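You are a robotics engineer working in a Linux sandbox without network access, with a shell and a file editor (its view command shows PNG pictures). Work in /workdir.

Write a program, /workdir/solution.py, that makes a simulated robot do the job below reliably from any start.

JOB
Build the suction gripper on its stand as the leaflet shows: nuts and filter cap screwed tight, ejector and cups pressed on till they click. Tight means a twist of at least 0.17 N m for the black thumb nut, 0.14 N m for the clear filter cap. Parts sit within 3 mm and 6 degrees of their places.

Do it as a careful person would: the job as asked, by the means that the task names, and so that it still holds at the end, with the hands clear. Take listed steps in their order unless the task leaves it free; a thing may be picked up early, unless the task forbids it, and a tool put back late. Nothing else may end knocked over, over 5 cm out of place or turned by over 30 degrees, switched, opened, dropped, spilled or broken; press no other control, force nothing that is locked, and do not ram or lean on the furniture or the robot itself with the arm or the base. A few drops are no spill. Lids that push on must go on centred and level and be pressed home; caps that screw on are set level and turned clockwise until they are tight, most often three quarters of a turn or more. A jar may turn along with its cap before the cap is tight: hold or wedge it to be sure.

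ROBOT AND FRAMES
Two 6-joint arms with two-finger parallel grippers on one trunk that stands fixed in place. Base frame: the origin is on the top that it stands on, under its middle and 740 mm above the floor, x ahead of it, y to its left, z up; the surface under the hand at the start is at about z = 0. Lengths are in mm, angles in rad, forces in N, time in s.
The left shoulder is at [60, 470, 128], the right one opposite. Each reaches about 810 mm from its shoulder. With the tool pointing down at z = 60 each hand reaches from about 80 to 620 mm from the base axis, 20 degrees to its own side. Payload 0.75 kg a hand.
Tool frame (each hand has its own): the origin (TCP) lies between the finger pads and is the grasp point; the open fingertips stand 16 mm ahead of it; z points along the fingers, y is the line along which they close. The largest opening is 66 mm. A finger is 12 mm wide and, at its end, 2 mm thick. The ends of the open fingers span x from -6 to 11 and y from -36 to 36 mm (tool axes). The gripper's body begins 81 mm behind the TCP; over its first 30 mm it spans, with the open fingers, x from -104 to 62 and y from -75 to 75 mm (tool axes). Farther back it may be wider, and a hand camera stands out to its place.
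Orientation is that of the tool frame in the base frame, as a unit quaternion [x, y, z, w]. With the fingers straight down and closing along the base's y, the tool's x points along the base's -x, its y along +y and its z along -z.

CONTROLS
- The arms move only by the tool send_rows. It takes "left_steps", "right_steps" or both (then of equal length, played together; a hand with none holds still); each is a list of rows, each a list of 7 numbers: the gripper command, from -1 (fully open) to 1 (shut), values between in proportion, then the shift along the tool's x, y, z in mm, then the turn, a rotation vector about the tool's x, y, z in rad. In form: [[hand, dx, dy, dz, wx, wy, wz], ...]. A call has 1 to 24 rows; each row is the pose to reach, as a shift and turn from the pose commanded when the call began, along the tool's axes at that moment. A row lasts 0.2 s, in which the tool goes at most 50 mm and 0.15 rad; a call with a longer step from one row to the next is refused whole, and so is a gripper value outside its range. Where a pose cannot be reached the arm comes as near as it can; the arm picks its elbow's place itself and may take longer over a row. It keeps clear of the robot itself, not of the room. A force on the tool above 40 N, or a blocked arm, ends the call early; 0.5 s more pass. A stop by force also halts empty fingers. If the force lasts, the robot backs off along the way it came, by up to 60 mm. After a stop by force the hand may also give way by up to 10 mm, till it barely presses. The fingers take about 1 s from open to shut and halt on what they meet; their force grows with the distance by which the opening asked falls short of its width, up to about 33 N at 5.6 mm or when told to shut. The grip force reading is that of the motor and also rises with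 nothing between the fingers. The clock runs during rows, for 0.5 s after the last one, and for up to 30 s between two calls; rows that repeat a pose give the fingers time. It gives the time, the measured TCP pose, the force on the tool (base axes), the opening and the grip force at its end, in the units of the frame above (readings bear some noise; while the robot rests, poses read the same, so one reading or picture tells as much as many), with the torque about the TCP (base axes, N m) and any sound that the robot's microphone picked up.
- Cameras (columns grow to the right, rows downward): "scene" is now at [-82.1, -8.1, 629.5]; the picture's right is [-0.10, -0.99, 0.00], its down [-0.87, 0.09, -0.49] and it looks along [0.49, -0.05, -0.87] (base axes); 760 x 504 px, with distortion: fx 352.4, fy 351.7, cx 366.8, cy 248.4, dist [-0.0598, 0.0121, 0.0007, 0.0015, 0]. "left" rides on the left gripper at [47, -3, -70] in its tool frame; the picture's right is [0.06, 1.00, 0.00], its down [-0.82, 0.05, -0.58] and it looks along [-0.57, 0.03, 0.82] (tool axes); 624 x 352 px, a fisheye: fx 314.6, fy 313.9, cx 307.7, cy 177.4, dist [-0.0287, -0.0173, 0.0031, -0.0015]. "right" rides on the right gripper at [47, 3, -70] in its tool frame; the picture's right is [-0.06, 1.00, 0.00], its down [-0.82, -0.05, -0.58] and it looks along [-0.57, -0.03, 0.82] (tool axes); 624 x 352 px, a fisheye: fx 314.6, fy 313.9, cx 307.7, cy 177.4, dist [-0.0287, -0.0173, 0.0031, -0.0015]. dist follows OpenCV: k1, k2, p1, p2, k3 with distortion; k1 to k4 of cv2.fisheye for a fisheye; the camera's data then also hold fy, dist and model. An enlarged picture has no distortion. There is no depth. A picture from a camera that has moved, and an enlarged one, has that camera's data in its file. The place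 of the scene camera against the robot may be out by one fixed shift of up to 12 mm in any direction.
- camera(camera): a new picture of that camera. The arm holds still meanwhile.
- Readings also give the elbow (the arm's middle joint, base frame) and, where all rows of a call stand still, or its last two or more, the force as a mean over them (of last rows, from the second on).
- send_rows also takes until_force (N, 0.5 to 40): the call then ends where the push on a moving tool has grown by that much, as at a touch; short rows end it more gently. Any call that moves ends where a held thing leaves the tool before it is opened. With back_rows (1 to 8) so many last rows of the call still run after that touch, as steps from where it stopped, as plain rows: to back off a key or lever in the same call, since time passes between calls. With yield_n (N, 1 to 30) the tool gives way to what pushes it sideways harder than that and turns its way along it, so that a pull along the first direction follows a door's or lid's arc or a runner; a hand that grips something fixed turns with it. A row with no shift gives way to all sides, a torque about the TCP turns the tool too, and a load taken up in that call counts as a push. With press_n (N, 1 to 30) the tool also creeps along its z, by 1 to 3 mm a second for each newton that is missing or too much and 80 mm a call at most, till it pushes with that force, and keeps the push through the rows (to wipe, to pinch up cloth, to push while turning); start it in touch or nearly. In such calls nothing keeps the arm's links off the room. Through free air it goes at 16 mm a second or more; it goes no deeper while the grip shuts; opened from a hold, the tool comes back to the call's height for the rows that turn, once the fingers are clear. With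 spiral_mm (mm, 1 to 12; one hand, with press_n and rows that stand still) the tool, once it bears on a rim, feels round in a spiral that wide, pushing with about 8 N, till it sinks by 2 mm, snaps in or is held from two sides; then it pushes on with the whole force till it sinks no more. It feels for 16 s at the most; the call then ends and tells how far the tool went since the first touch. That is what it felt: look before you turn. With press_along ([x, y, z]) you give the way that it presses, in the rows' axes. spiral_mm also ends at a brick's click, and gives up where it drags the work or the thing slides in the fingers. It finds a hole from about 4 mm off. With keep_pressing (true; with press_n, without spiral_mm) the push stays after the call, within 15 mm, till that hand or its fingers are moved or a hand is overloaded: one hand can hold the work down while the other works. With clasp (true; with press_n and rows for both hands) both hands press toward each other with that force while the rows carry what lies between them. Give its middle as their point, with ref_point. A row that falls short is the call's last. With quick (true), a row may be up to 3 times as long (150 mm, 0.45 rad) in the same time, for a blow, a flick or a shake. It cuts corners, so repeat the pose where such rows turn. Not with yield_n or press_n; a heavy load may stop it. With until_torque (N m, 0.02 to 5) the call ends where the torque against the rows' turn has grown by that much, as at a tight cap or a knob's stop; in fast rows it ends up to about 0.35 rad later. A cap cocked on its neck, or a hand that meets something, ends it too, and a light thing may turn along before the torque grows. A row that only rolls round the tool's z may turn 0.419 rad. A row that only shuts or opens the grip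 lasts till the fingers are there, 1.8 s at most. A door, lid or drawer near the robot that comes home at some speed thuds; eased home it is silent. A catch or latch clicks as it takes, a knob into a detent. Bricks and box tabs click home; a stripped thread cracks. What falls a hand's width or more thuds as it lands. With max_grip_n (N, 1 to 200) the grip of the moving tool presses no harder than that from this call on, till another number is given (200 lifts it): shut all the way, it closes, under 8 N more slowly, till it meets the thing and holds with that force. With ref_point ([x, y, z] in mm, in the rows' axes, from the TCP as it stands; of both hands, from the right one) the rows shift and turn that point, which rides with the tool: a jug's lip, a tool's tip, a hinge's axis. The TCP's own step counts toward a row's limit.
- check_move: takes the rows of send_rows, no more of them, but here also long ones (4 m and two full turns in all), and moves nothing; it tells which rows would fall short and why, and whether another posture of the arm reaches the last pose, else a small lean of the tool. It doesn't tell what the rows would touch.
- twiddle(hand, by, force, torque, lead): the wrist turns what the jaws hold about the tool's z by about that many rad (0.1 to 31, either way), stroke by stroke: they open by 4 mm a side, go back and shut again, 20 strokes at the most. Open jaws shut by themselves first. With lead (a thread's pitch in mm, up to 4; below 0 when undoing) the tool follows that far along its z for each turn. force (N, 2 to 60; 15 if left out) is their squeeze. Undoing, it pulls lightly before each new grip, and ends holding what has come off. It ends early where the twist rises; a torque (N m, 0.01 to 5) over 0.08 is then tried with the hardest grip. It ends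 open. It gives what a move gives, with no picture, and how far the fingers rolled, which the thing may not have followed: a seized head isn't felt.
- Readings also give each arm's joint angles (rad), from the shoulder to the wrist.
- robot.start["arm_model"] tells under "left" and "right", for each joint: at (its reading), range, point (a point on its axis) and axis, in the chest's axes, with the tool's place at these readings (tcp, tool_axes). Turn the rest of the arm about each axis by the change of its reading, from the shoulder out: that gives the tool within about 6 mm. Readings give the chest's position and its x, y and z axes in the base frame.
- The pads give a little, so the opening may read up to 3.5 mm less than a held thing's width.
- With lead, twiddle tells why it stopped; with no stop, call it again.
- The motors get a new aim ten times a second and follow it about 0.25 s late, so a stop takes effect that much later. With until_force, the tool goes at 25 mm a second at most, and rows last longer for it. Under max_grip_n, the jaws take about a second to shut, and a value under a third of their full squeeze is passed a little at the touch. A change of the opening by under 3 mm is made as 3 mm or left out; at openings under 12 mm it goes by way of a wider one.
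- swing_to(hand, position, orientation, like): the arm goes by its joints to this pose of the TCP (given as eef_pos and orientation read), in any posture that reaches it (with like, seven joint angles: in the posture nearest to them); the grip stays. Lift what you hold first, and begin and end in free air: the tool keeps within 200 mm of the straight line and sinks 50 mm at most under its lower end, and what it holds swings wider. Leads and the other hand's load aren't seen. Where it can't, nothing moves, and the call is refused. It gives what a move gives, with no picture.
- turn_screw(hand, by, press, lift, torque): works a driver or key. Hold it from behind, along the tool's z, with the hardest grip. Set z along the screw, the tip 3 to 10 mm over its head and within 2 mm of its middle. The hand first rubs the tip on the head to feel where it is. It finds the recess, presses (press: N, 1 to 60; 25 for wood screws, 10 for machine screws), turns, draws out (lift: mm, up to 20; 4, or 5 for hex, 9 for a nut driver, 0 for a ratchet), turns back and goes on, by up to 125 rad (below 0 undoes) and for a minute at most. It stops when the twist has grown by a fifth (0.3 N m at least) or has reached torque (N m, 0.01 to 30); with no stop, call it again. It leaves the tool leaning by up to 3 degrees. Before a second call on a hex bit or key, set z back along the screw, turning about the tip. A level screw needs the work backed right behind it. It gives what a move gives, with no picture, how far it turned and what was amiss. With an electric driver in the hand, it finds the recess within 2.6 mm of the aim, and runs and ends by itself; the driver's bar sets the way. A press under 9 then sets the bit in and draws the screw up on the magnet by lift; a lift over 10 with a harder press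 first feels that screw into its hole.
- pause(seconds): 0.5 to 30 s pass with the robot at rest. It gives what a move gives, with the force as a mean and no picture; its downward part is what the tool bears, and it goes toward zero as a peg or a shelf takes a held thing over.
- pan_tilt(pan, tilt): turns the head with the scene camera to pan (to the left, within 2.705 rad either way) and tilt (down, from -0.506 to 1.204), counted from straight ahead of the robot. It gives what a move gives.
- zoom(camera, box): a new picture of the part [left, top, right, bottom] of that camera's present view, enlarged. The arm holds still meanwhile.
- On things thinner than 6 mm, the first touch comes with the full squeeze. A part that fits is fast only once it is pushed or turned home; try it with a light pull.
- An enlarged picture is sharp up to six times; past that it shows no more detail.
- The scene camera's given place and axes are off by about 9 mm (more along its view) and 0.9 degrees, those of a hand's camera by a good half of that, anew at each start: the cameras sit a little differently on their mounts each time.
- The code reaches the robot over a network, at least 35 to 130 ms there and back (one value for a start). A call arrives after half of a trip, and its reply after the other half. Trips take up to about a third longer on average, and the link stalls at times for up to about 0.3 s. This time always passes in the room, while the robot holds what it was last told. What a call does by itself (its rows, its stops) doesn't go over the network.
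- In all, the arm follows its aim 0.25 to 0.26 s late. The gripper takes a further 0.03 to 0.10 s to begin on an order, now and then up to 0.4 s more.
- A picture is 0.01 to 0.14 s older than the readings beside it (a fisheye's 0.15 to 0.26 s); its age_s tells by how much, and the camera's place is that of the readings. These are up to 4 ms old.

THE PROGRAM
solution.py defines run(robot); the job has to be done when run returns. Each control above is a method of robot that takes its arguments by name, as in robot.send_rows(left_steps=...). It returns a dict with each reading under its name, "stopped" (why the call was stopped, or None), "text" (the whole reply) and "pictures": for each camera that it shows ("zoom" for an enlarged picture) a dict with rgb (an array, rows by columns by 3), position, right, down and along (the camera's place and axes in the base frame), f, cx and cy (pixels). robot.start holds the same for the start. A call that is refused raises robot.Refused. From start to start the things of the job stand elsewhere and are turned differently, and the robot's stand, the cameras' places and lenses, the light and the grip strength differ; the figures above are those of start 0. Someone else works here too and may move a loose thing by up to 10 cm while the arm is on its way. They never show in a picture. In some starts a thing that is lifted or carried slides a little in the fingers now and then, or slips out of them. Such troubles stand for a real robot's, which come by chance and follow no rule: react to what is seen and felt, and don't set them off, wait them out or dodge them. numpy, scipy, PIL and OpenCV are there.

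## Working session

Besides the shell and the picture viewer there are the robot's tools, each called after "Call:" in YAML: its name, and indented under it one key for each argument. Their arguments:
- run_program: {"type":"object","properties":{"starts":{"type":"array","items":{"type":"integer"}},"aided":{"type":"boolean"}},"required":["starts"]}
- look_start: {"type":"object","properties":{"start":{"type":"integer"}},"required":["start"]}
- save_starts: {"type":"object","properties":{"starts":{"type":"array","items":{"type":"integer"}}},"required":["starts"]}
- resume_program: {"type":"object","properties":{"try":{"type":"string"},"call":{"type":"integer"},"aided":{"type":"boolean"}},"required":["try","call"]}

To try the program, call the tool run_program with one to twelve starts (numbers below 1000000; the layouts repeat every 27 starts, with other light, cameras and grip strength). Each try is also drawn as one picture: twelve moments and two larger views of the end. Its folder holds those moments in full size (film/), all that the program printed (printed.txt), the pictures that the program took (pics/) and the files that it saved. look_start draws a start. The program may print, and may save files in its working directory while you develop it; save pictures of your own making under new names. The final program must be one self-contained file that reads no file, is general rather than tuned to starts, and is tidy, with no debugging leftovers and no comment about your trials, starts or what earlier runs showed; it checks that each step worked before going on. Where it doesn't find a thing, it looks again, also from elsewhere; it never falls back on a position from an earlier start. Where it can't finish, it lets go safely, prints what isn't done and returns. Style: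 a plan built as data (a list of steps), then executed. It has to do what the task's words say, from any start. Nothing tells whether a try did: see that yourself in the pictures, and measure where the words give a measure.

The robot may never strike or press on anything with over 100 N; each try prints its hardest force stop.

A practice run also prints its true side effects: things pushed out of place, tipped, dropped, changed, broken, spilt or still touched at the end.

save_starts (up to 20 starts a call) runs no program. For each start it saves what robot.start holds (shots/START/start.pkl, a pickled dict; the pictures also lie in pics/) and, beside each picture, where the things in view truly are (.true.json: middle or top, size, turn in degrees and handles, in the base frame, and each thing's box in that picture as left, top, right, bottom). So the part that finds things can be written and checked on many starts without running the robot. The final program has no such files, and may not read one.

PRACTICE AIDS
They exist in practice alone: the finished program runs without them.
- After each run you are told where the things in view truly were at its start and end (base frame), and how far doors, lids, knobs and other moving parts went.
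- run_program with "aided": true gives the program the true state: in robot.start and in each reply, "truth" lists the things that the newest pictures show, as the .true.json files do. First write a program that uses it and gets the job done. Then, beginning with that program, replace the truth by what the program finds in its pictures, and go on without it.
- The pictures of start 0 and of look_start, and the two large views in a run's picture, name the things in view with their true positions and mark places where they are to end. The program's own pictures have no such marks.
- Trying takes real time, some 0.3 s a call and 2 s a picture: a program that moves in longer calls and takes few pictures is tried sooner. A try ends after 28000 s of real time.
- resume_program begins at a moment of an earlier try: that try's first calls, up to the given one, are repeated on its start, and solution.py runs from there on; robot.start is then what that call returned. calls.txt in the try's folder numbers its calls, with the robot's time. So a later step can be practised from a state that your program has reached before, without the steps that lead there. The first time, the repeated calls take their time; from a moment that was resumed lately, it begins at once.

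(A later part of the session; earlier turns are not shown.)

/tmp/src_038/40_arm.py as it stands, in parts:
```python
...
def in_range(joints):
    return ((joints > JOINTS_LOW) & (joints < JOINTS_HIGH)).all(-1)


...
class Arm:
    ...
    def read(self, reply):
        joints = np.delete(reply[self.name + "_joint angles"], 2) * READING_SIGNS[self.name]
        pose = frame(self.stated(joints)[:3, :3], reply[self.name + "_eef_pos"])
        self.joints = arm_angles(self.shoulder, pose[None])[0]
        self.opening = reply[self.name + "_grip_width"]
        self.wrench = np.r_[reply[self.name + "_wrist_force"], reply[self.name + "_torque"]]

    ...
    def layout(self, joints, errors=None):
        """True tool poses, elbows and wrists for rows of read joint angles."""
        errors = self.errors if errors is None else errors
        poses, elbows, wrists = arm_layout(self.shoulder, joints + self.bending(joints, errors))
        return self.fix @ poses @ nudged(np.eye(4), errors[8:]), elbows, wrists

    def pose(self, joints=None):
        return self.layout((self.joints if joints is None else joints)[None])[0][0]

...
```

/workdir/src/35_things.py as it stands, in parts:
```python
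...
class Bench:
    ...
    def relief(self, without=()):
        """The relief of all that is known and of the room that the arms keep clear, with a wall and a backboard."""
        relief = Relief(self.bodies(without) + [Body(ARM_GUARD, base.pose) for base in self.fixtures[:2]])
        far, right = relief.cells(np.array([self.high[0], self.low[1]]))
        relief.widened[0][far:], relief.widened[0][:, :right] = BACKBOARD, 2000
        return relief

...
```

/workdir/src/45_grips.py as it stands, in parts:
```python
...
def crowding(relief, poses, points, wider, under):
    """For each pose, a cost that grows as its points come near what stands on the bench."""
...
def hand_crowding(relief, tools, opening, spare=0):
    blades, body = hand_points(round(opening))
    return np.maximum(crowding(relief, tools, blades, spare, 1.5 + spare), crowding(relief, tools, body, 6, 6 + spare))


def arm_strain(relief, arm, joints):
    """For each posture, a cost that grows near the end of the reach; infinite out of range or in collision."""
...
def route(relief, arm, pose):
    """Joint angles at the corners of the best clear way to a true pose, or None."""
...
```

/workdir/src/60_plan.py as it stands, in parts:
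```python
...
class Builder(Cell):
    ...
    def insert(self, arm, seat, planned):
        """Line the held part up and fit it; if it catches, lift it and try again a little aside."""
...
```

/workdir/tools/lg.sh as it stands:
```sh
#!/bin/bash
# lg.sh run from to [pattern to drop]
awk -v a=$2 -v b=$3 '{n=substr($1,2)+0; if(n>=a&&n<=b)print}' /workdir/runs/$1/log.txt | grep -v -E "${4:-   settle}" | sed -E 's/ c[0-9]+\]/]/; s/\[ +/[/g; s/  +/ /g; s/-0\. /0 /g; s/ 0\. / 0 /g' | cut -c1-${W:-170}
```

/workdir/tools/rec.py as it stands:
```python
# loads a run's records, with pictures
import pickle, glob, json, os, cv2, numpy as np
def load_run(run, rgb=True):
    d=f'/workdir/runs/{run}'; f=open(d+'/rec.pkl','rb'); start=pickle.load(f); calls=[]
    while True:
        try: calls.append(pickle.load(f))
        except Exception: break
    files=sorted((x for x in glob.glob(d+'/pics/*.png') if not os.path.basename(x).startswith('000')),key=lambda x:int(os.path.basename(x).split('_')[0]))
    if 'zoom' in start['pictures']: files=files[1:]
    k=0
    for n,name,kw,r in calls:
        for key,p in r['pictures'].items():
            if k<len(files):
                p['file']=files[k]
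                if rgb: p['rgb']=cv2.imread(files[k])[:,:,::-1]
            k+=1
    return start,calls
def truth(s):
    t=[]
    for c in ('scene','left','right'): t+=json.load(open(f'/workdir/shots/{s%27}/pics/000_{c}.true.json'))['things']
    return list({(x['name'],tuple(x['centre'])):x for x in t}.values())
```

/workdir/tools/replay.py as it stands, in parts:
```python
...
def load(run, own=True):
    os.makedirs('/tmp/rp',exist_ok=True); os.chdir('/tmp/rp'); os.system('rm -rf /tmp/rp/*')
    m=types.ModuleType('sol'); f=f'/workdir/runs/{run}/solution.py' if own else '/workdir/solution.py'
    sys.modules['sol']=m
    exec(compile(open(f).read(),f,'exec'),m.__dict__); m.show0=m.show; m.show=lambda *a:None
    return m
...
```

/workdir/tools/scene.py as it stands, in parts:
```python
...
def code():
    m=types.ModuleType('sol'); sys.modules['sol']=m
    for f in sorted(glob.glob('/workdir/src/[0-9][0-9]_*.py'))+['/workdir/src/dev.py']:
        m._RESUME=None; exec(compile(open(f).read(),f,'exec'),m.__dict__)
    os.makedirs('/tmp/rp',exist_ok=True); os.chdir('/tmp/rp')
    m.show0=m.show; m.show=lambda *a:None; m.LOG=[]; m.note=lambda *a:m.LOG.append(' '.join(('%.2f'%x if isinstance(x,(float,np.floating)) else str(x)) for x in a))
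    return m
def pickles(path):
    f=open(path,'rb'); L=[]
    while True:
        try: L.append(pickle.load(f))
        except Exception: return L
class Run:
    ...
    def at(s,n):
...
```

View /tmp/a.png

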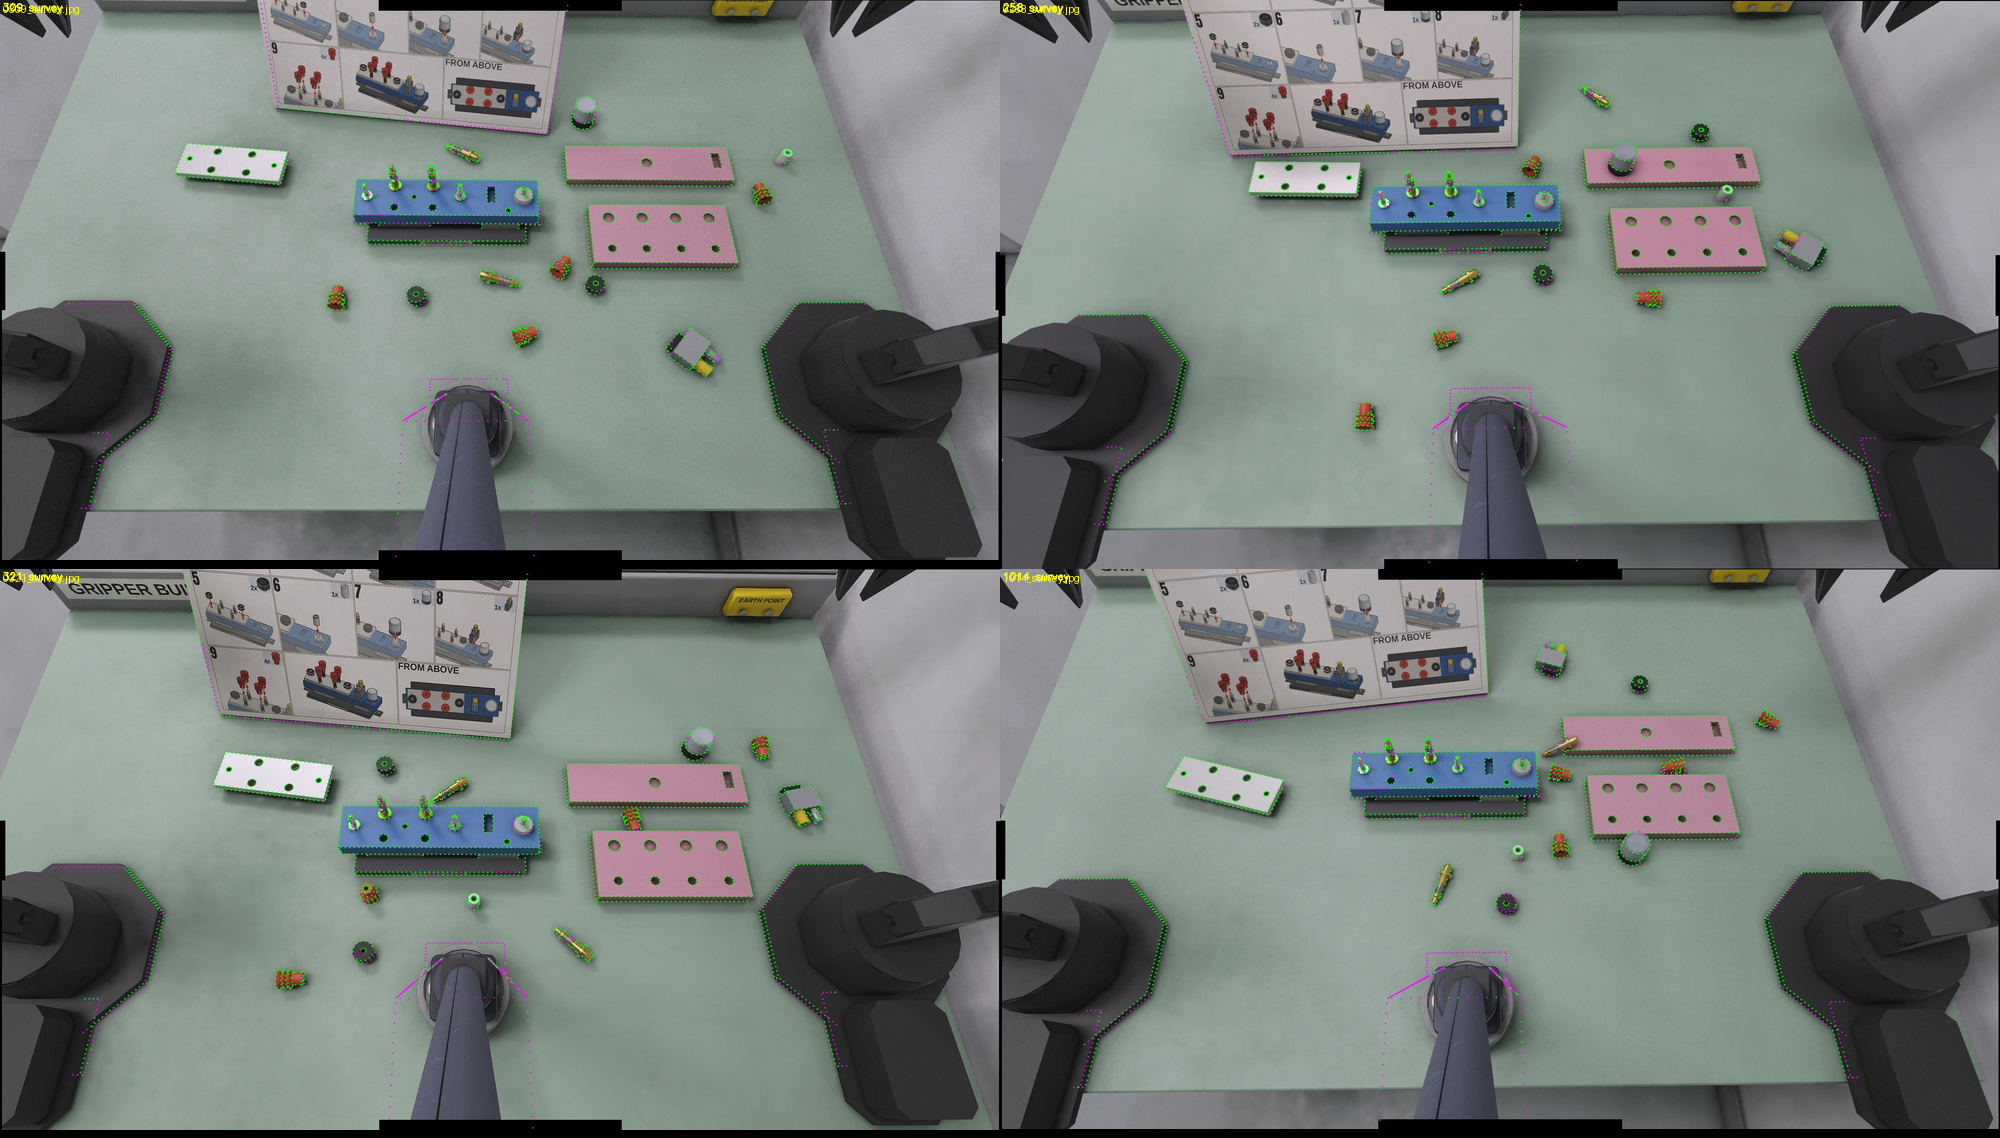

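```bash
cd /workdir; grep -B4 -A3 "STOPPED" runs/041_start114/log.txt | cut -c1-200; grep "move" runs/041_start114/log.txt | awk '$7>6' | cut -c1-140; python3 - <<'E'
import pickle,glob
for r in sorted(glob.glob('/workdir/runs/0[34][18]_start*')):
    try: s=pickle.load(f:=open(r+'/states.pkl','rb')); s=pickle.load(f); print(r[-12:],s['low'],s['high'])
    except Exception as e: pass
E
```

```text
[601 1330s c268]   move left cost 2.25 [440. 160. 110.] [-0.9  0.1  0.6 -0.1 -0.2 -0.2]
[602 1330s c268]   localise 0.74 mswlk [ 0.3 -0.   0.2  0.1  0.1 -0. ]
[603 1330s c268]   search [ -60. -480.    0.] 46
[605 1338s c268]   move left cost 2.25 [380. 430. 250.] [-1.7  1.6  0.8 -0.3 -0.3 -0.2]
[606 1341s c268] STOPPED send_rows stopped in row 9 (right hand): the arm was blocked (hand on something outside); the commanded pose is now the measured one
[606 1341s c268] TEXT send_rows stops so far: 1 / stopped in row 9 (right hand): the arm was blocked (hand on something outside); the commanded pose is now the measured one
[606 1341s c268]   move right cost 5738.69 [ -50. -497.  150.] [ 390.   -17.7   91.3    0.9    3.2 -150.8]
[606 1341s c268] TROUBLE the right arm fell short: stopped in row 9 (right hand): the arm was blocked (hand on something outside); the commanded pose is now the measured one 
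--
[664 1479s c312] TEXT send_rows stops so far: 1
[664 1479s c312]   move right cost 0.57 [ 280. -160.  110.] [-0.9  0.3  0.4 -0.3 -0.  -0.2]
[665 1479s c312]   localise 0.81 mswl [-0.5  0.6  0.7  0.2  0.3 -0.2]
[666 1479s c315]   search [ -60. -480.    0.] 40
[667 1488s c315] STOPPED send_rows stopped in row 21 (right hand): the arm was blocked; the commanded pose is now the measured one
[667 1488s c315] TEXT send_rows stops so far: 2 / stopped in row 21 (right hand): the arm was blocked; the commanded pose is now the measured one
[667 1488s c315]   move right cost 5700.26 [ -50. -497.  150.] [390.5 -28.4   5.7   2.4   1.8 -75.9]
[667 1488s c315] TROUBLE the right arm fell short: stopped in row 21 (right hand): the arm was blocked; the commanded pose is now the measured one 
--
[725 1627s c359] TEXT send_rows stops so far: 2
[725 1627s c359]   move right cost 0.57 [ 280. -160.  110.] [ 1.4  1.4  1.2 -0.1 -0.3 -0.1]
[726 1627s c359]   localise 0.85 mswl [-0.4  0.7  0.4  0.1  0.1 -0.1]
[727 1627s c362]   search [ -60. -480.    0.] 41
[728 1635s c362] STOPPED send_rows stopped in row 22 (right hand): the arm was blocked (hand on something outside); the commanded pose is now the measured one
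[728 1635s c362] TEXT send_rows stops so far: 3 / stopped in row 22 (right hand): the arm was blocked (hand on something outside); the commanded pose is now the measured one
[728 1635s c362]   move right cost 5700.29 [ -50. -497.  150.] [390.  -27.7  15.8   2.6   1.6 -76.9]
[728 1635s c362] TROUBLE the right arm fell short: stopped in row 22 (right hand): the arm was blocked (hand on something outside); the commanded pose is now the measured one 
[286 578s c133]   move right cost 289.65 [ 437. -470.  110.] [-0.1  3.1  0.4  0.3 -0.3  0.1]
[293 590s c134]   move right cost 698.06 [ 380. -400.  250.] [-0.7  1.5  0.6  0.3 -0.2  0.1]
[304 615s c136]   move right cost 19.55 [ 597. -470.  110.] [-0.3  4.9 -2.   0.4  0.2  0.2]
[307 621s c138]   move right cost 7.06 [ 117. -470.  150.] [ 0.4  0.6 -0.4  0.6 -0.3  0.2]
[311 630s c138]   move right cost 1177.07 [ 380. -400.  250.] [-1.   1.9  1.4  0.2 -0.2  0.2]
[492 1049s c207]   move right cost 1165.49 [ 117. -470.  150.] [-0.1  1.   0.4  0.5 -0.4  0.2]
[499 1064s c208]   move right cost 1182.58 [ 597. -330.  110.] [-1.8  3.1 -1.6  0.3  0.   0.1]
[503 1075s c209]   move right cost 852.89 [ 437. -470.  110.] [-0.6  3.7  0.5  0.2 -0.2 -0.3]
[511 1091s c212]   move right cost 10.17 [ 380. -400.  250.] [-2.1  2.2  1.6  0.1 -0.4 -0.2]
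[540 1166s c244]   move right cost 18.33 [ 597. -470.  110.] [-1.8  3.  -0.   0.4 -0.2 -0.1]
[544 1178s c246]   move right cost 471.00 [ 597. -330.  110.] [-2.2  3.4 -0.9  0.2 -0.1 -0.1]
[548 1189s c247]   move right cost 817.69 [ 437. -470.  110.] [-1.8  1.3  1.2  0.1 -0.2 -0.2]
[552 1200s c248]   move right cost 513.84 [ 437. -330.  110.] [-1.   2.5  1.1  0.2 -0.1 -0.2]
[559 1215s c249]   move right cost 93.16 [ 277. -470.  110.] [-1.1  0.9  2.1  0.3 -0.2  0. ]
[564 1230s c249]   move right cost 208.45 [ 440. -160.  110.] [-2.   1.9  0.3  0.1 -0.  -0.1]
[575 1260s c260]   move right cost 26.17 [ 117. -470.  150.] [-1.3  0.6  1.3  0.4 -0.1  0. ]
[579 1269s c260]   move right cost 998.10 [ 380. -400.  250.] [-2.1  2.3  1.2  0.2 -0.2  0.2]
[606 1341s c268]   move right cost 5738.69 [ -50. -497.  150.] [ 390.   -17.7   91.3    0.9    3.2 -150.8]
[607 1344s c269]   move right cost 404.08 [ 380. -400.  250.] [ 3.7  2.2  4.1 -0.2 -0.9 -0.1]
[629 1399s c298]   move right cost 1306.37 [ 437. -470.  110.] [-0.9  1.1  5.8 -0.1 -0.7 -0.1]
[637 1414s c299]   move right cost 955.31 [ 437. -330.  110.] [-1.2  1.3  4.3 -0.1 -0.3 -0.1]
[645 1430s c301]   move right cost 7.52 [ 597. -470.  110.] [-0.7  1.   2.1  0.  -0.2  0. ]
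[648 1437s c303]   move right cost 9.90 [ 117. -470.  150.] [-1.2  0.9  3.2  0.1 -0.8 -0.2]
[653 1451s c303]   move right cost 1327.58 [ 597. -330.  110.] [-1.3  0.5  0.6 -0.1  0.2 -0.2]
[667 1488s c315]   move right cost 5700.26 [ -50. -497.  150.] [390.5 -28.4   5.7   2.4   1.8 -75.9]
[668 1491s c316]   move right cost 944.08 [ 380. -400.  250.] [ 1.8  1.6  3.9  0.1 -0.6 -0.2]
[690 1547s c346]   move right cost 1306.37 [ 437. -470.  110.] [ 0.8  1.2  3.4  0.1 -0.5 -0.5]
[698 1563s c347]   move right cost 873.07 [ 437. -330.  110.] [ 0.3  1.4  3.8 -0.1 -0.4 -0.5]
[706 1579s c348]   move right cost 7.52 [ 597. -470.  110.] [ 1.4  2.2  3.2  0.1 -0.5 -0.2]
[709 1586s c350]   move right cost 7.10 [ 117. -470.  150.] [ 0.1  1.2  2.8  0.  -1.3 -0.2]
[714 1600s c351]   move right cost 1157.73 [ 597. -330.  110.] [-0.2 -0.4 -2.  -0.   0.3 -0.1]
[728 1635s c362]   move right cost 5700.29 [ -50. -497.  150.] [390.  -27.7  15.8   2.6   1.6 -76.9]
[729 1638s c362]   move right cost 941.08 [ 380. -400.  250.] [ 1.   2.2  3.4 -0.1 -0.6  0.3]
[751 1691s c390]   move right cost 1319.23 [ 277. -470.  110.] [-0.1  0.5  3.7 -0.1 -0.8  0. ]
[758 1706s c391]   move right cost 27.42 [ 280. -320.  110.] [-0.7  0.4  1.4 -0.2 -0.6  0.2]
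[766 1723s c392]   move right cost 1155.84 [ 117. -470.  150.] [-1.3 -0.8  2.1 -0.  -1.3  0.2]
[769 1728s c392]   move right cost 10.53 [ 597. -470.  110.] [-0.9  2.5 -3.7 -0.2  0.5  0.2]
[985 2217s c476]   move right cost 1160.09 [ 117. -470.  150.] [-0.2  0.2  1.6 -0.1 -0.9 -0.1]
[990 2231s c476]   move right cost 1329.11 [ 597. -330.  110.] [-0.8  1.1 -2.1 -0.2  0.1 -0. ]
[994 2242s c477]   move right cost 1222.88 [ 277. -470.  110.] [ 1.4  0.4  1.1 -0.2 -0.5 -0.3]
[1005 2261s c481]   move right cost 19.55 [ 380. -400.  250.] [ 0.  -0.2 -0.3 -0.4 -0.  -0.1]
/031_start27 [ -84. -564.] [704. 628.]
/031_start29 [ -88. -568.] [704. 628.]
/031_start30 [-120. -616.] [660. 576.]
/031_start31 [-120. -564.] [604. 628.]
/031_start33 [ -84. -564.] [704. 624.]
/031_start34 [ -84. -564.] [708. 628.]
/031_start35 [ -84. -564.] [704. 624.]
/031_start36 [-104. -564.] [652. 628.]
/031_start37 [ -88. -564.] [700. 628.]
/031_start38 [ -84. -564.] [704. 624.]
/031_start39 [ -88. -564.] [704. 632.]
/031_start40 [ -84. -564.] [704. 624.]
/038_start54 [ -84. -564.] [704. 624.]
/038_start58 [-124. -564.] [604. 628.]
/038_start59 [ -84. -616.] [704. 576.]
/038_start60 [ -84. -564.] [704. 624.]
/038_start62 [ -84. -564.] [704. 624.]
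/038_start64 [ -84. -564.] [704. 624.]
/038_start65 [ -84. -564.] [704. 628.]
/038_start82 [ -88. -564.] [704. 628.]
/038_start84 [-120. -616.] [652. 576.]
/038_start88 [ -84. -568.] [704. 624.]
/038_start90 [-136. -568.] [656. 624.]
/038_start94 [ -84. -568.] [708. 628.]
041_start108 [ -84. -564.] [708. 628.]
041_start110 [ -84. -564.] [704. 624.]
041_start112 [-140. -564.] [608. 628.]
041_start114 [ -84. -564.] [704. 624.]
```

```bash
cd /workdir; grep " move " runs/03[158]*/log.txt runs/040*/log.txt | awk '$7>5' | cut -c1-150; grep " move " runs/03[158]*/log.txt | wc -l
```

```text
runs/031_start27/log.txt:[610 1113s c65]   move right cost 54.27 [295. -34. 112.] [-1.3 -2.8 -1.  -0.2  0.3  0.2]
runs/031_start29/log.txt:[672 1142s c79]   move right cost 46.30 [151.  79.  48.] [-0.8 -3.2 -5.1 -0.6 -0.2  0.1]
runs/031_start36/log.txt:[798 1394s c80]   move right cost 202.79 [114.  44.  74.] [-1.7 -0.6 -1.4 -0.3  0.3  0.1]
runs/031_start37/log.txt:[185 321s c31]   move right cost 23.76 [274.  94. 116.] [-2.5 -0.  -7.  -0.6 -0.   0.7]
runs/031_start40/log.txt:[915 1708s c132]   move right cost 324.17 [152. 152.  71.] [-1.7  3.7 14.6  1.  -0.5 -0.3]
runs/031_start40/log.txt:[1092 1996s c170]   move right cost 281.50 [  95. -154.   92.] [-7.1  3.6 11.9  1.7 -0.6 -0.1]
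runs/035_start54/log.txt:[892 1544s c83]   move left cost 42.79 [305.  53. 110.] [-1.   1.9 -2.  -0.3  0.9  0.6]
runs/035_start59/log.txt:[836 1441s c80]   move left cost 42.28 [280.  45. 118.] [-2.   0.4 -2.5  0.4  0.1 -0. ]
runs/035_start59/log.txt:[848 1462s c81]   move left cost 6.51 [380. 430. 250.] [-2.1  1.8 -6.9 -0.3  0.7  0.2]
runs/035_start59/log.txt:[979 1667s c91]   move right cost 122.40 [158.   1.  78.] [-5.6  3.7  6.8  1.1  0.1  1. ]
runs/035_start61/log.txt:[868 1437s c84]   move right cost 124.71 [375. -89.  74.] [-3.7  1.  -5.9 -0.8  0.7 -0.1]
runs/035_start62/log.txt:[63 115s c11]   move left cost 81.26 [294.  24.  93.] [ 1.5  1.4 -0.7 -0.   0.   0.3]
runs/035_start62/log.txt:[957 1656s c85]   move left cost 82.88 [284.  94.  97.] [ -3.4 -13.8  31.3  -3.9  -2.6  -1.6]
runs/035_start62/log.txt:[959 1662s c85]   move left cost 80.99 [284.  94.  97.] [ 4.9 -9.7 29.8 -4.  -2.  -0.2]
runs/035_start62/log.txt:[961 1667s c86]   move left cost 80.99 [284.  94.  97.] [  3.3 -11.3  29.4  -4.2  -2.   -0.5]
runs/035_start64/log.txt:[1019 1816s c90]   move left cost 211.94 [142.  74.  57.] [ 2.7  1.6  6.3 -0.7  0.2  1.2]
runs/035_start64/log.txt:[1313 2331s c145]   move right cost 1571.75 [145. -85.  39.] [ 36.6 -35.3 102.1  24.1  13.8 -29.5]
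runs/035_start64/log.txt:[1315 2340s c145]   move right cost 42.64 [180. -47.  57.] [-2.7  1.  -0.6  0.5  0.8 -0.3]
runs/035_start66/log.txt:[723 1272s c82]   move right cost 121.62 [210. -43.  78.] [-0.1  2.5  5.1  0.6 -1.1  0.1]
runs/038_start60/log.txt:[685 1193s c73]   move right cost 204.86 [ 312. -132.   72.] [-2.   1.3 -5.8 -0.2  0.2 -0.1]
runs/038_start62/log.txt:[78 128s c14]   move left cost 81.29 [294.  24.  92.] [ 1.1  2.5 -1.1  0.1 -0.1  0.3]
runs/038_start64/log.txt:[894 1586s c88]   move right cost 201.44 [ 380. -400.  250.] [-3.1  1.5 -0.4 -0.8  0.9 -0.3]
runs/038_start82/log.txt:[127 209s c23]   move right cost 31.95 [ 382. -455.   97.] [-0.1  1.5 -1.   0.6 -0.5  0. ]
runs/038_start82/log.txt:[138 232s c23]   move right cost 5.36 [308.  47. 117.] [-0.1 -0.8 -4.9 -0.1 -0.1 -0.3]
runs/038_start84/log.txt:[39 59s c8]   move left cost 46.59 [244. -25.  94.] [ 3.1  1.2 -6.1  1.   0.   0.5]
runs/038_start90/log.txt:[373 774s c75]   move left cost 5.01 [330. 160. 130.] [ 2.1  1.6 -4.   0.5 -0.3 -0.1]
2431
```

```bash
cd /workdir; for x in "60 670 686" "62 66 79" "64 880 895" "82 120 128" "84 30 40"; do set -- $x; echo == $1; tools/lg.sh 038_start$1 $2 $3 "lower|settle|TEXT|localise" | cut -c1-160 | tail -6; done; python3 - <<'E'
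import sys; sys.path.insert(0,'/workdir/tools')
from rec import load_run
s,calls=load_run('038_start60',False)
c=calls[683]; print(c[0],c[1],list(c[3].keys()))
E
```

```text
== 60
[680 1174s] press 24 [-2.8 -1.4 21. ] [0.2 0 -3.6 -0.3 -0.1 -0.4] 19.50 SNAP
[681 1176s] press 0 [5.1 2. 2.7] [-0.3 0.3 -0.2 0.5 -0.2 0.4] 19.50 SNAP
[683 1180s] STEP 18 press on cup 3
[683 1180s] plan right cup 6.79 [313. -130. 10.] [160. -70. 10.] w 21 tilts [17, 17]
[685 1193s] move right cost 204.86 [312. -132. 72.] [-2. 1.3 -5.8 -0.2 0.2 -0.1]
[686 1193s] refind cup [0.67] [0.4 0.3 -0.4 0.4 -0.1 -0.7] TRUE+1.1,-0.3,-0.0/t88~87
== 62
[74 118s] at grip [-1.3 -0.7 -1.5 0.3 0.1 -0.2]
[75 120s] shut 55.60 [-1.1 -0.2 -2. 0.2 0.1 -0.2]
[76 120s] held manifold [91.3] [0.1 -0.2 0 -0.1 0 0.3] TRUE+0.3,+1.4,-0.7/t0~0
[78 128s] move left cost 81.29 [294. 24. 92.] [1.1 2.5 -1.1 0.1 -0.1 0.3]
[79 128s] follow manifold 0.99 [99.6] 55.60
[79 128s] line up [-0.6 2.3 43.7 0.2 -0.1 0.3] 
== 64
[887 1570s] press 12 [-4.3 -4.5 7.7] [-0.1 0 -0.6 -0.2 -0.2 -0.2] 19.20 
[888 1572s] press 16 [1.4 2.4 13.9] [-0.2 -0.4 -5.8 -0.6 0.3 0 ] 19.20 SNAP
[889 1574s] press 0 [1.3 1.3 0.2] [-0.3 -0.3 0.2 -0.1 0 0.1] 19.20 SNAP
[891 1578s] STEP 20 take the hands clear
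[892 1580s] move left cost 0.18 [380. 430. 250.] [-1. 0.9 -3.2 -0.2 -0.1 -0.1]
[894 1586s] move right cost 201.44 [380. -400. 250.] [-3.1 1.5 -0.4 -0.8 0.9 -0.3]
== 82
[124 197s] seated plunger [0. -0.2 -1.5 0.2 0.2 0 ] TRUE-1.4,+0.4,+2.1/t0~0
[124 197s] STEP 4 put in plunger 2
[124 197s] plan right plunger 0.44 [385. -453. 27.] final w 9.60 tilts [7, 7]
[125 202s] move left cost 0.81 [380. 430. 250.] [-1.9 2.3 0.1 -0.4 0 0.1]
[127 209s] move right cost 31.95 [382. -455. 97.] [-0.1 1.5 -1. 0.6 -0.5 0 ]
[128 209s] refind plunger [0.59] [0.4 -2. -0.4 0 -0.2 0 ] TRUE+1.6,+0.3,+0.9/t0~0
== 84
[34 47s] at grip [0.3 0.1 0.7 0 -0.1 -0.2]
[35 49s] shut 55.70 [0.4 0.4 -0.3 0.3 -0.1 -0.2]
[36 49s] held manifold [90.6] [0.1 0.1 -0.3 0 0. 0.2] TRUE+1.2,+1.1,+0.4/t0~0
[39 59s] move left cost 46.59 [244. -25. 94.] [3.1 1.2 -6.1 1. 0 0.5]
[40 59s] follow manifold 1.00 [101.8] 55.70
[40 59s] line up [2.5 0.5 41.6 1.1 0 0.8] 
684 send_rows ['stopped', 'text', 'time', 'left_eef_pos', 'left_orientation', 'left_wrist_force', 'left_torque', 'left_grip_width', 'left_grip_force', 'left_joint angles', 'left_elbow', 'right_eef_pos', 'right_orientation', 'right_wrist_force', 'right_torque', 'right_grip_width', 'right_grip_force', 'right_joint angles', 'right_elbow', "right joints allow a turn about the tool's z of", 'chest position', 'chest axes', 'head pan, tilt', 'truth', 'pictures']
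```

```bash
cd /workdir; cat > /tmp/t13.py <<'E'
import sys,re; sys.path.insert(0,'/workdir/tools')
from scene import *
m=code(); np.set_printoptions(precision=2,linewidth=200)
def case(run,first,last,name):
    R=Run(m,run); n=max(k for k in R.looks if k<first); b,arm0,view=R.at(n); B=b.bench
    arm=[a for a in b.arms if a.name==name][0]
    st=[s for s in pickles(f'/workdir/runs/{run}/states.pkl') if n<s['call']<first]
    if st: arm.part=None
    arm.fix=np.eye(4); arm.read(R.calls[last][3]); goal=arm.pose(); op=arm.opening; arm.read(R.calls[first-1][3]); arm.aim=arm.joints
    return b,arm,goal
CASES=[('038_start60',684,685,'right'),('038_start62',77,78,'left'),('038_start64',893,894,'right'),('038_start82',126,127,'right'),('038_start84',37,39,'left'),('035_start61',867,868,'right'),('035_start66',722,723,'right'),('041_start114',284,286,'right'),('041_start114',292,293,'right'),('041_start114',310,311,'right')]
if __name__=='__main__':
  for c in CASES:
    b,arm,goal=case(*c); relief=b.bench.relief([arm.part]); cost,corners=m.route(relief,arm,goal); corners=np.vstack([arm.joints,corners])
    joints=np.vstack([np.linspace(a,b_,int(np.abs(b_-a).max()/0.04)+2) for a,b_ in zip(corners,corners[1:])]); tools=arm.layout(joints)[0]
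    h=m.hand_crowding(relief,tools,arm.opening); p=m.crowding(relief,tools@arm.hold,arm.part.shape.dots,0,-2) if arm.part else 0*h; s=m.arm_strain(relief,arm,joints)
    print(c,round(cost,1),len(joints),'hand',np.flatnonzero(np.isinf(h)),'part',np.flatnonzero(np.isinf(p)),'arm',np.flatnonzero(np.isinf(s)),'range',np.flatnonzero(~m.in_range(joints)), joints[0], tools[0,:3,3], joints[-1], tools[-1,:3,3])
E
python3 /tmp/t13.py
```

```text
('038_start60', 684, 685, 'right') 204.9 163 hand [] part [] arm [0 1 2 3 4] range [0 1 2 3 4] [ 0.9   1.12  0.2   0.88  1.7  -1.36] [308.56  94.78 163.79] [0.87 0.2  1.91 0.16 0.81 2.5 ] [ 310.14 -130.35   66.57]Traceback (most recent call last):
  File "/tmp/t13.py", line 14, in <module>
    b,arm,goal=case(*c); relief=b.bench.relief([arm.part]); cost,corners=m.route(relief,arm,goal); corners=np.vstack([arm.joints,corners])
               ~~~~^^^^
  File "/tmp/t13.py", line 9, in case
    arm.fix=np.eye(4); arm.read(R.calls[last][3]); goal=arm.pose(); op=arm.opening; arm.read(R.calls[first-1][3]); arm.aim=arm.joints
                                                                                    ~~~~~~~~^^^^^^^^^^^^^^^^^^^^^
  File "/workdir/src/40_arm.py", line 80, in read
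    joints = np.delete(reply[self.name + "_joint angles"], 2) * READING_SIGNS[self.name]
                       ~~~~~^^^^^^^^^^^^^^^^^^^^^^^^^^^^^
KeyError: 'left_joint angles'
```

```bash
cd /workdir; sed -i "s/arm.read(R.calls\[first-1\]\[3\])/arm.read(R.calls[max(k for k in R.calls if k<first and R.calls[k][1]!='zoom')][3])/" /tmp/t13.py; python3 /tmp/t13.py
```

```text
('038_start60', 684, 685, 'right') 204.9 163 hand [] part [] arm [0 1 2 3 4] range [0 1 2 3 4] [ 0.9   1.12  0.2   0.88  1.7  -1.36] [308.56  94.78 163.79] [0.87 0.2  1.91 0.16 0.81 2.5 ] [ 310.14 -130.35   66.57]
('038_start62', 77, 78, 'left') 47.3 54 hand [] part [0] arm [] range [] [-1.33 -0.01  2.37  0.09  0.89  0.08] [130.29 237.95  19.91] [-1.14  0.65  1.06  0.13  1.52  0.42] [295.38  26.9   90.87]
('038_start64', 893, 894, 'right') 161.5 49 hand [] part [] arm [0 1 2 3] range [0 1 2 3] [ 0.94  1.01  0.25  0.56  1.85 -1.48] [311.22  46.27 155.32] [ 0.23 -0.1   1.62 -0.    1.63  0.24] [ 376.9  -398.52  249.59]
('038_start82', 126, 127, 'right') 39.6 65 hand [] part [] arm [] range [] [ 0.2  -0.11  1.64  0.04  1.61  0.18] [ 379.17 -400.28  245.69] [-0.   -0.11  2.16  0.12  0.95  2.54] [ 381.69 -453.7    95.51]
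('038_start84', 37, 39, 'left') 48.2 58 hand [] part [0] arm [] range [] [-1.56 -0.02  2.38  0.03  0.9   0.11] [ 71.8  230.    20.09] [-1.23  0.8   0.81  0.04  1.66  0.23] [247.06 -23.74  87.81]
('035_start61', 867, 868, 'right') 1.8 59 hand [] part [] arm [] range [] [ 0.86 -0.12  1.42 -0.01  1.9  -0.08] [ 254.57 -237.49  313.22] [ 0.86  0.58  1.27  0.03  1.36 -2.23] [371.   -87.98  67.82]
('035_start66', 722, 723, 'right') 44.4 110 hand [] part [0] arm [] range [] [ 0.86  1.    0.6   0.97  1.51 -1.55] [316.48  94.13 110.07] [ 1.27  0.16  1.96 -0.21  0.56  0.36] [209.95 -40.18  82.74]
('041_start114', 284, 286, 'right') 60.6 65 hand [] part [] arm [] range [] [ 0.22 -0.09  1.6  -0.03  1.66  0.14] [ 378.28 -398.06  248.91] [ 0.    0.14  1.8  -0.01  1.23  2.53] [ 437.2  -466.87  110.36]
('041_start114', 292, 293, 'right') 659.0 101 hand [35 36 37 38 39 40 41 42 43 44 45 46 47 48] part [] arm [] range [] [-0.   -0.37  2.35 -0.01  1.19  2.52] [ 277.77 -468.27  111.9 ] [ 0.22 -0.09  1.6  -0.03  1.66  0.13] [ 379.31 -398.46  250.53]
('041_start114', 310, 311, 'right') 1169.1 99 hand [30 31 32 33 34 35 36 37 38 39 40 41 42 43 44 45 46 47 48 49 50 51 52 53 54 55] part [] arm [] range [] [-0.04 -1.08  2.55 -0.01  1.71  2.49] [ 117.71 -469.38  149.56] [ 0.22 -0.09  1.6  -0.03  1.66  0.13] [ 379.   -398.08  251.41]/tmp/t13.py:16: RuntimeWarning: invalid value encountered in multiply
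  h=m.hand_crowding(relief,tools,arm.opening); p=m.crowding(relief,tools@arm.hold,arm.part.shape.dots,0,-2) if arm.part else 0*h; s=m.arm_strain(relief,arm,joints)
```

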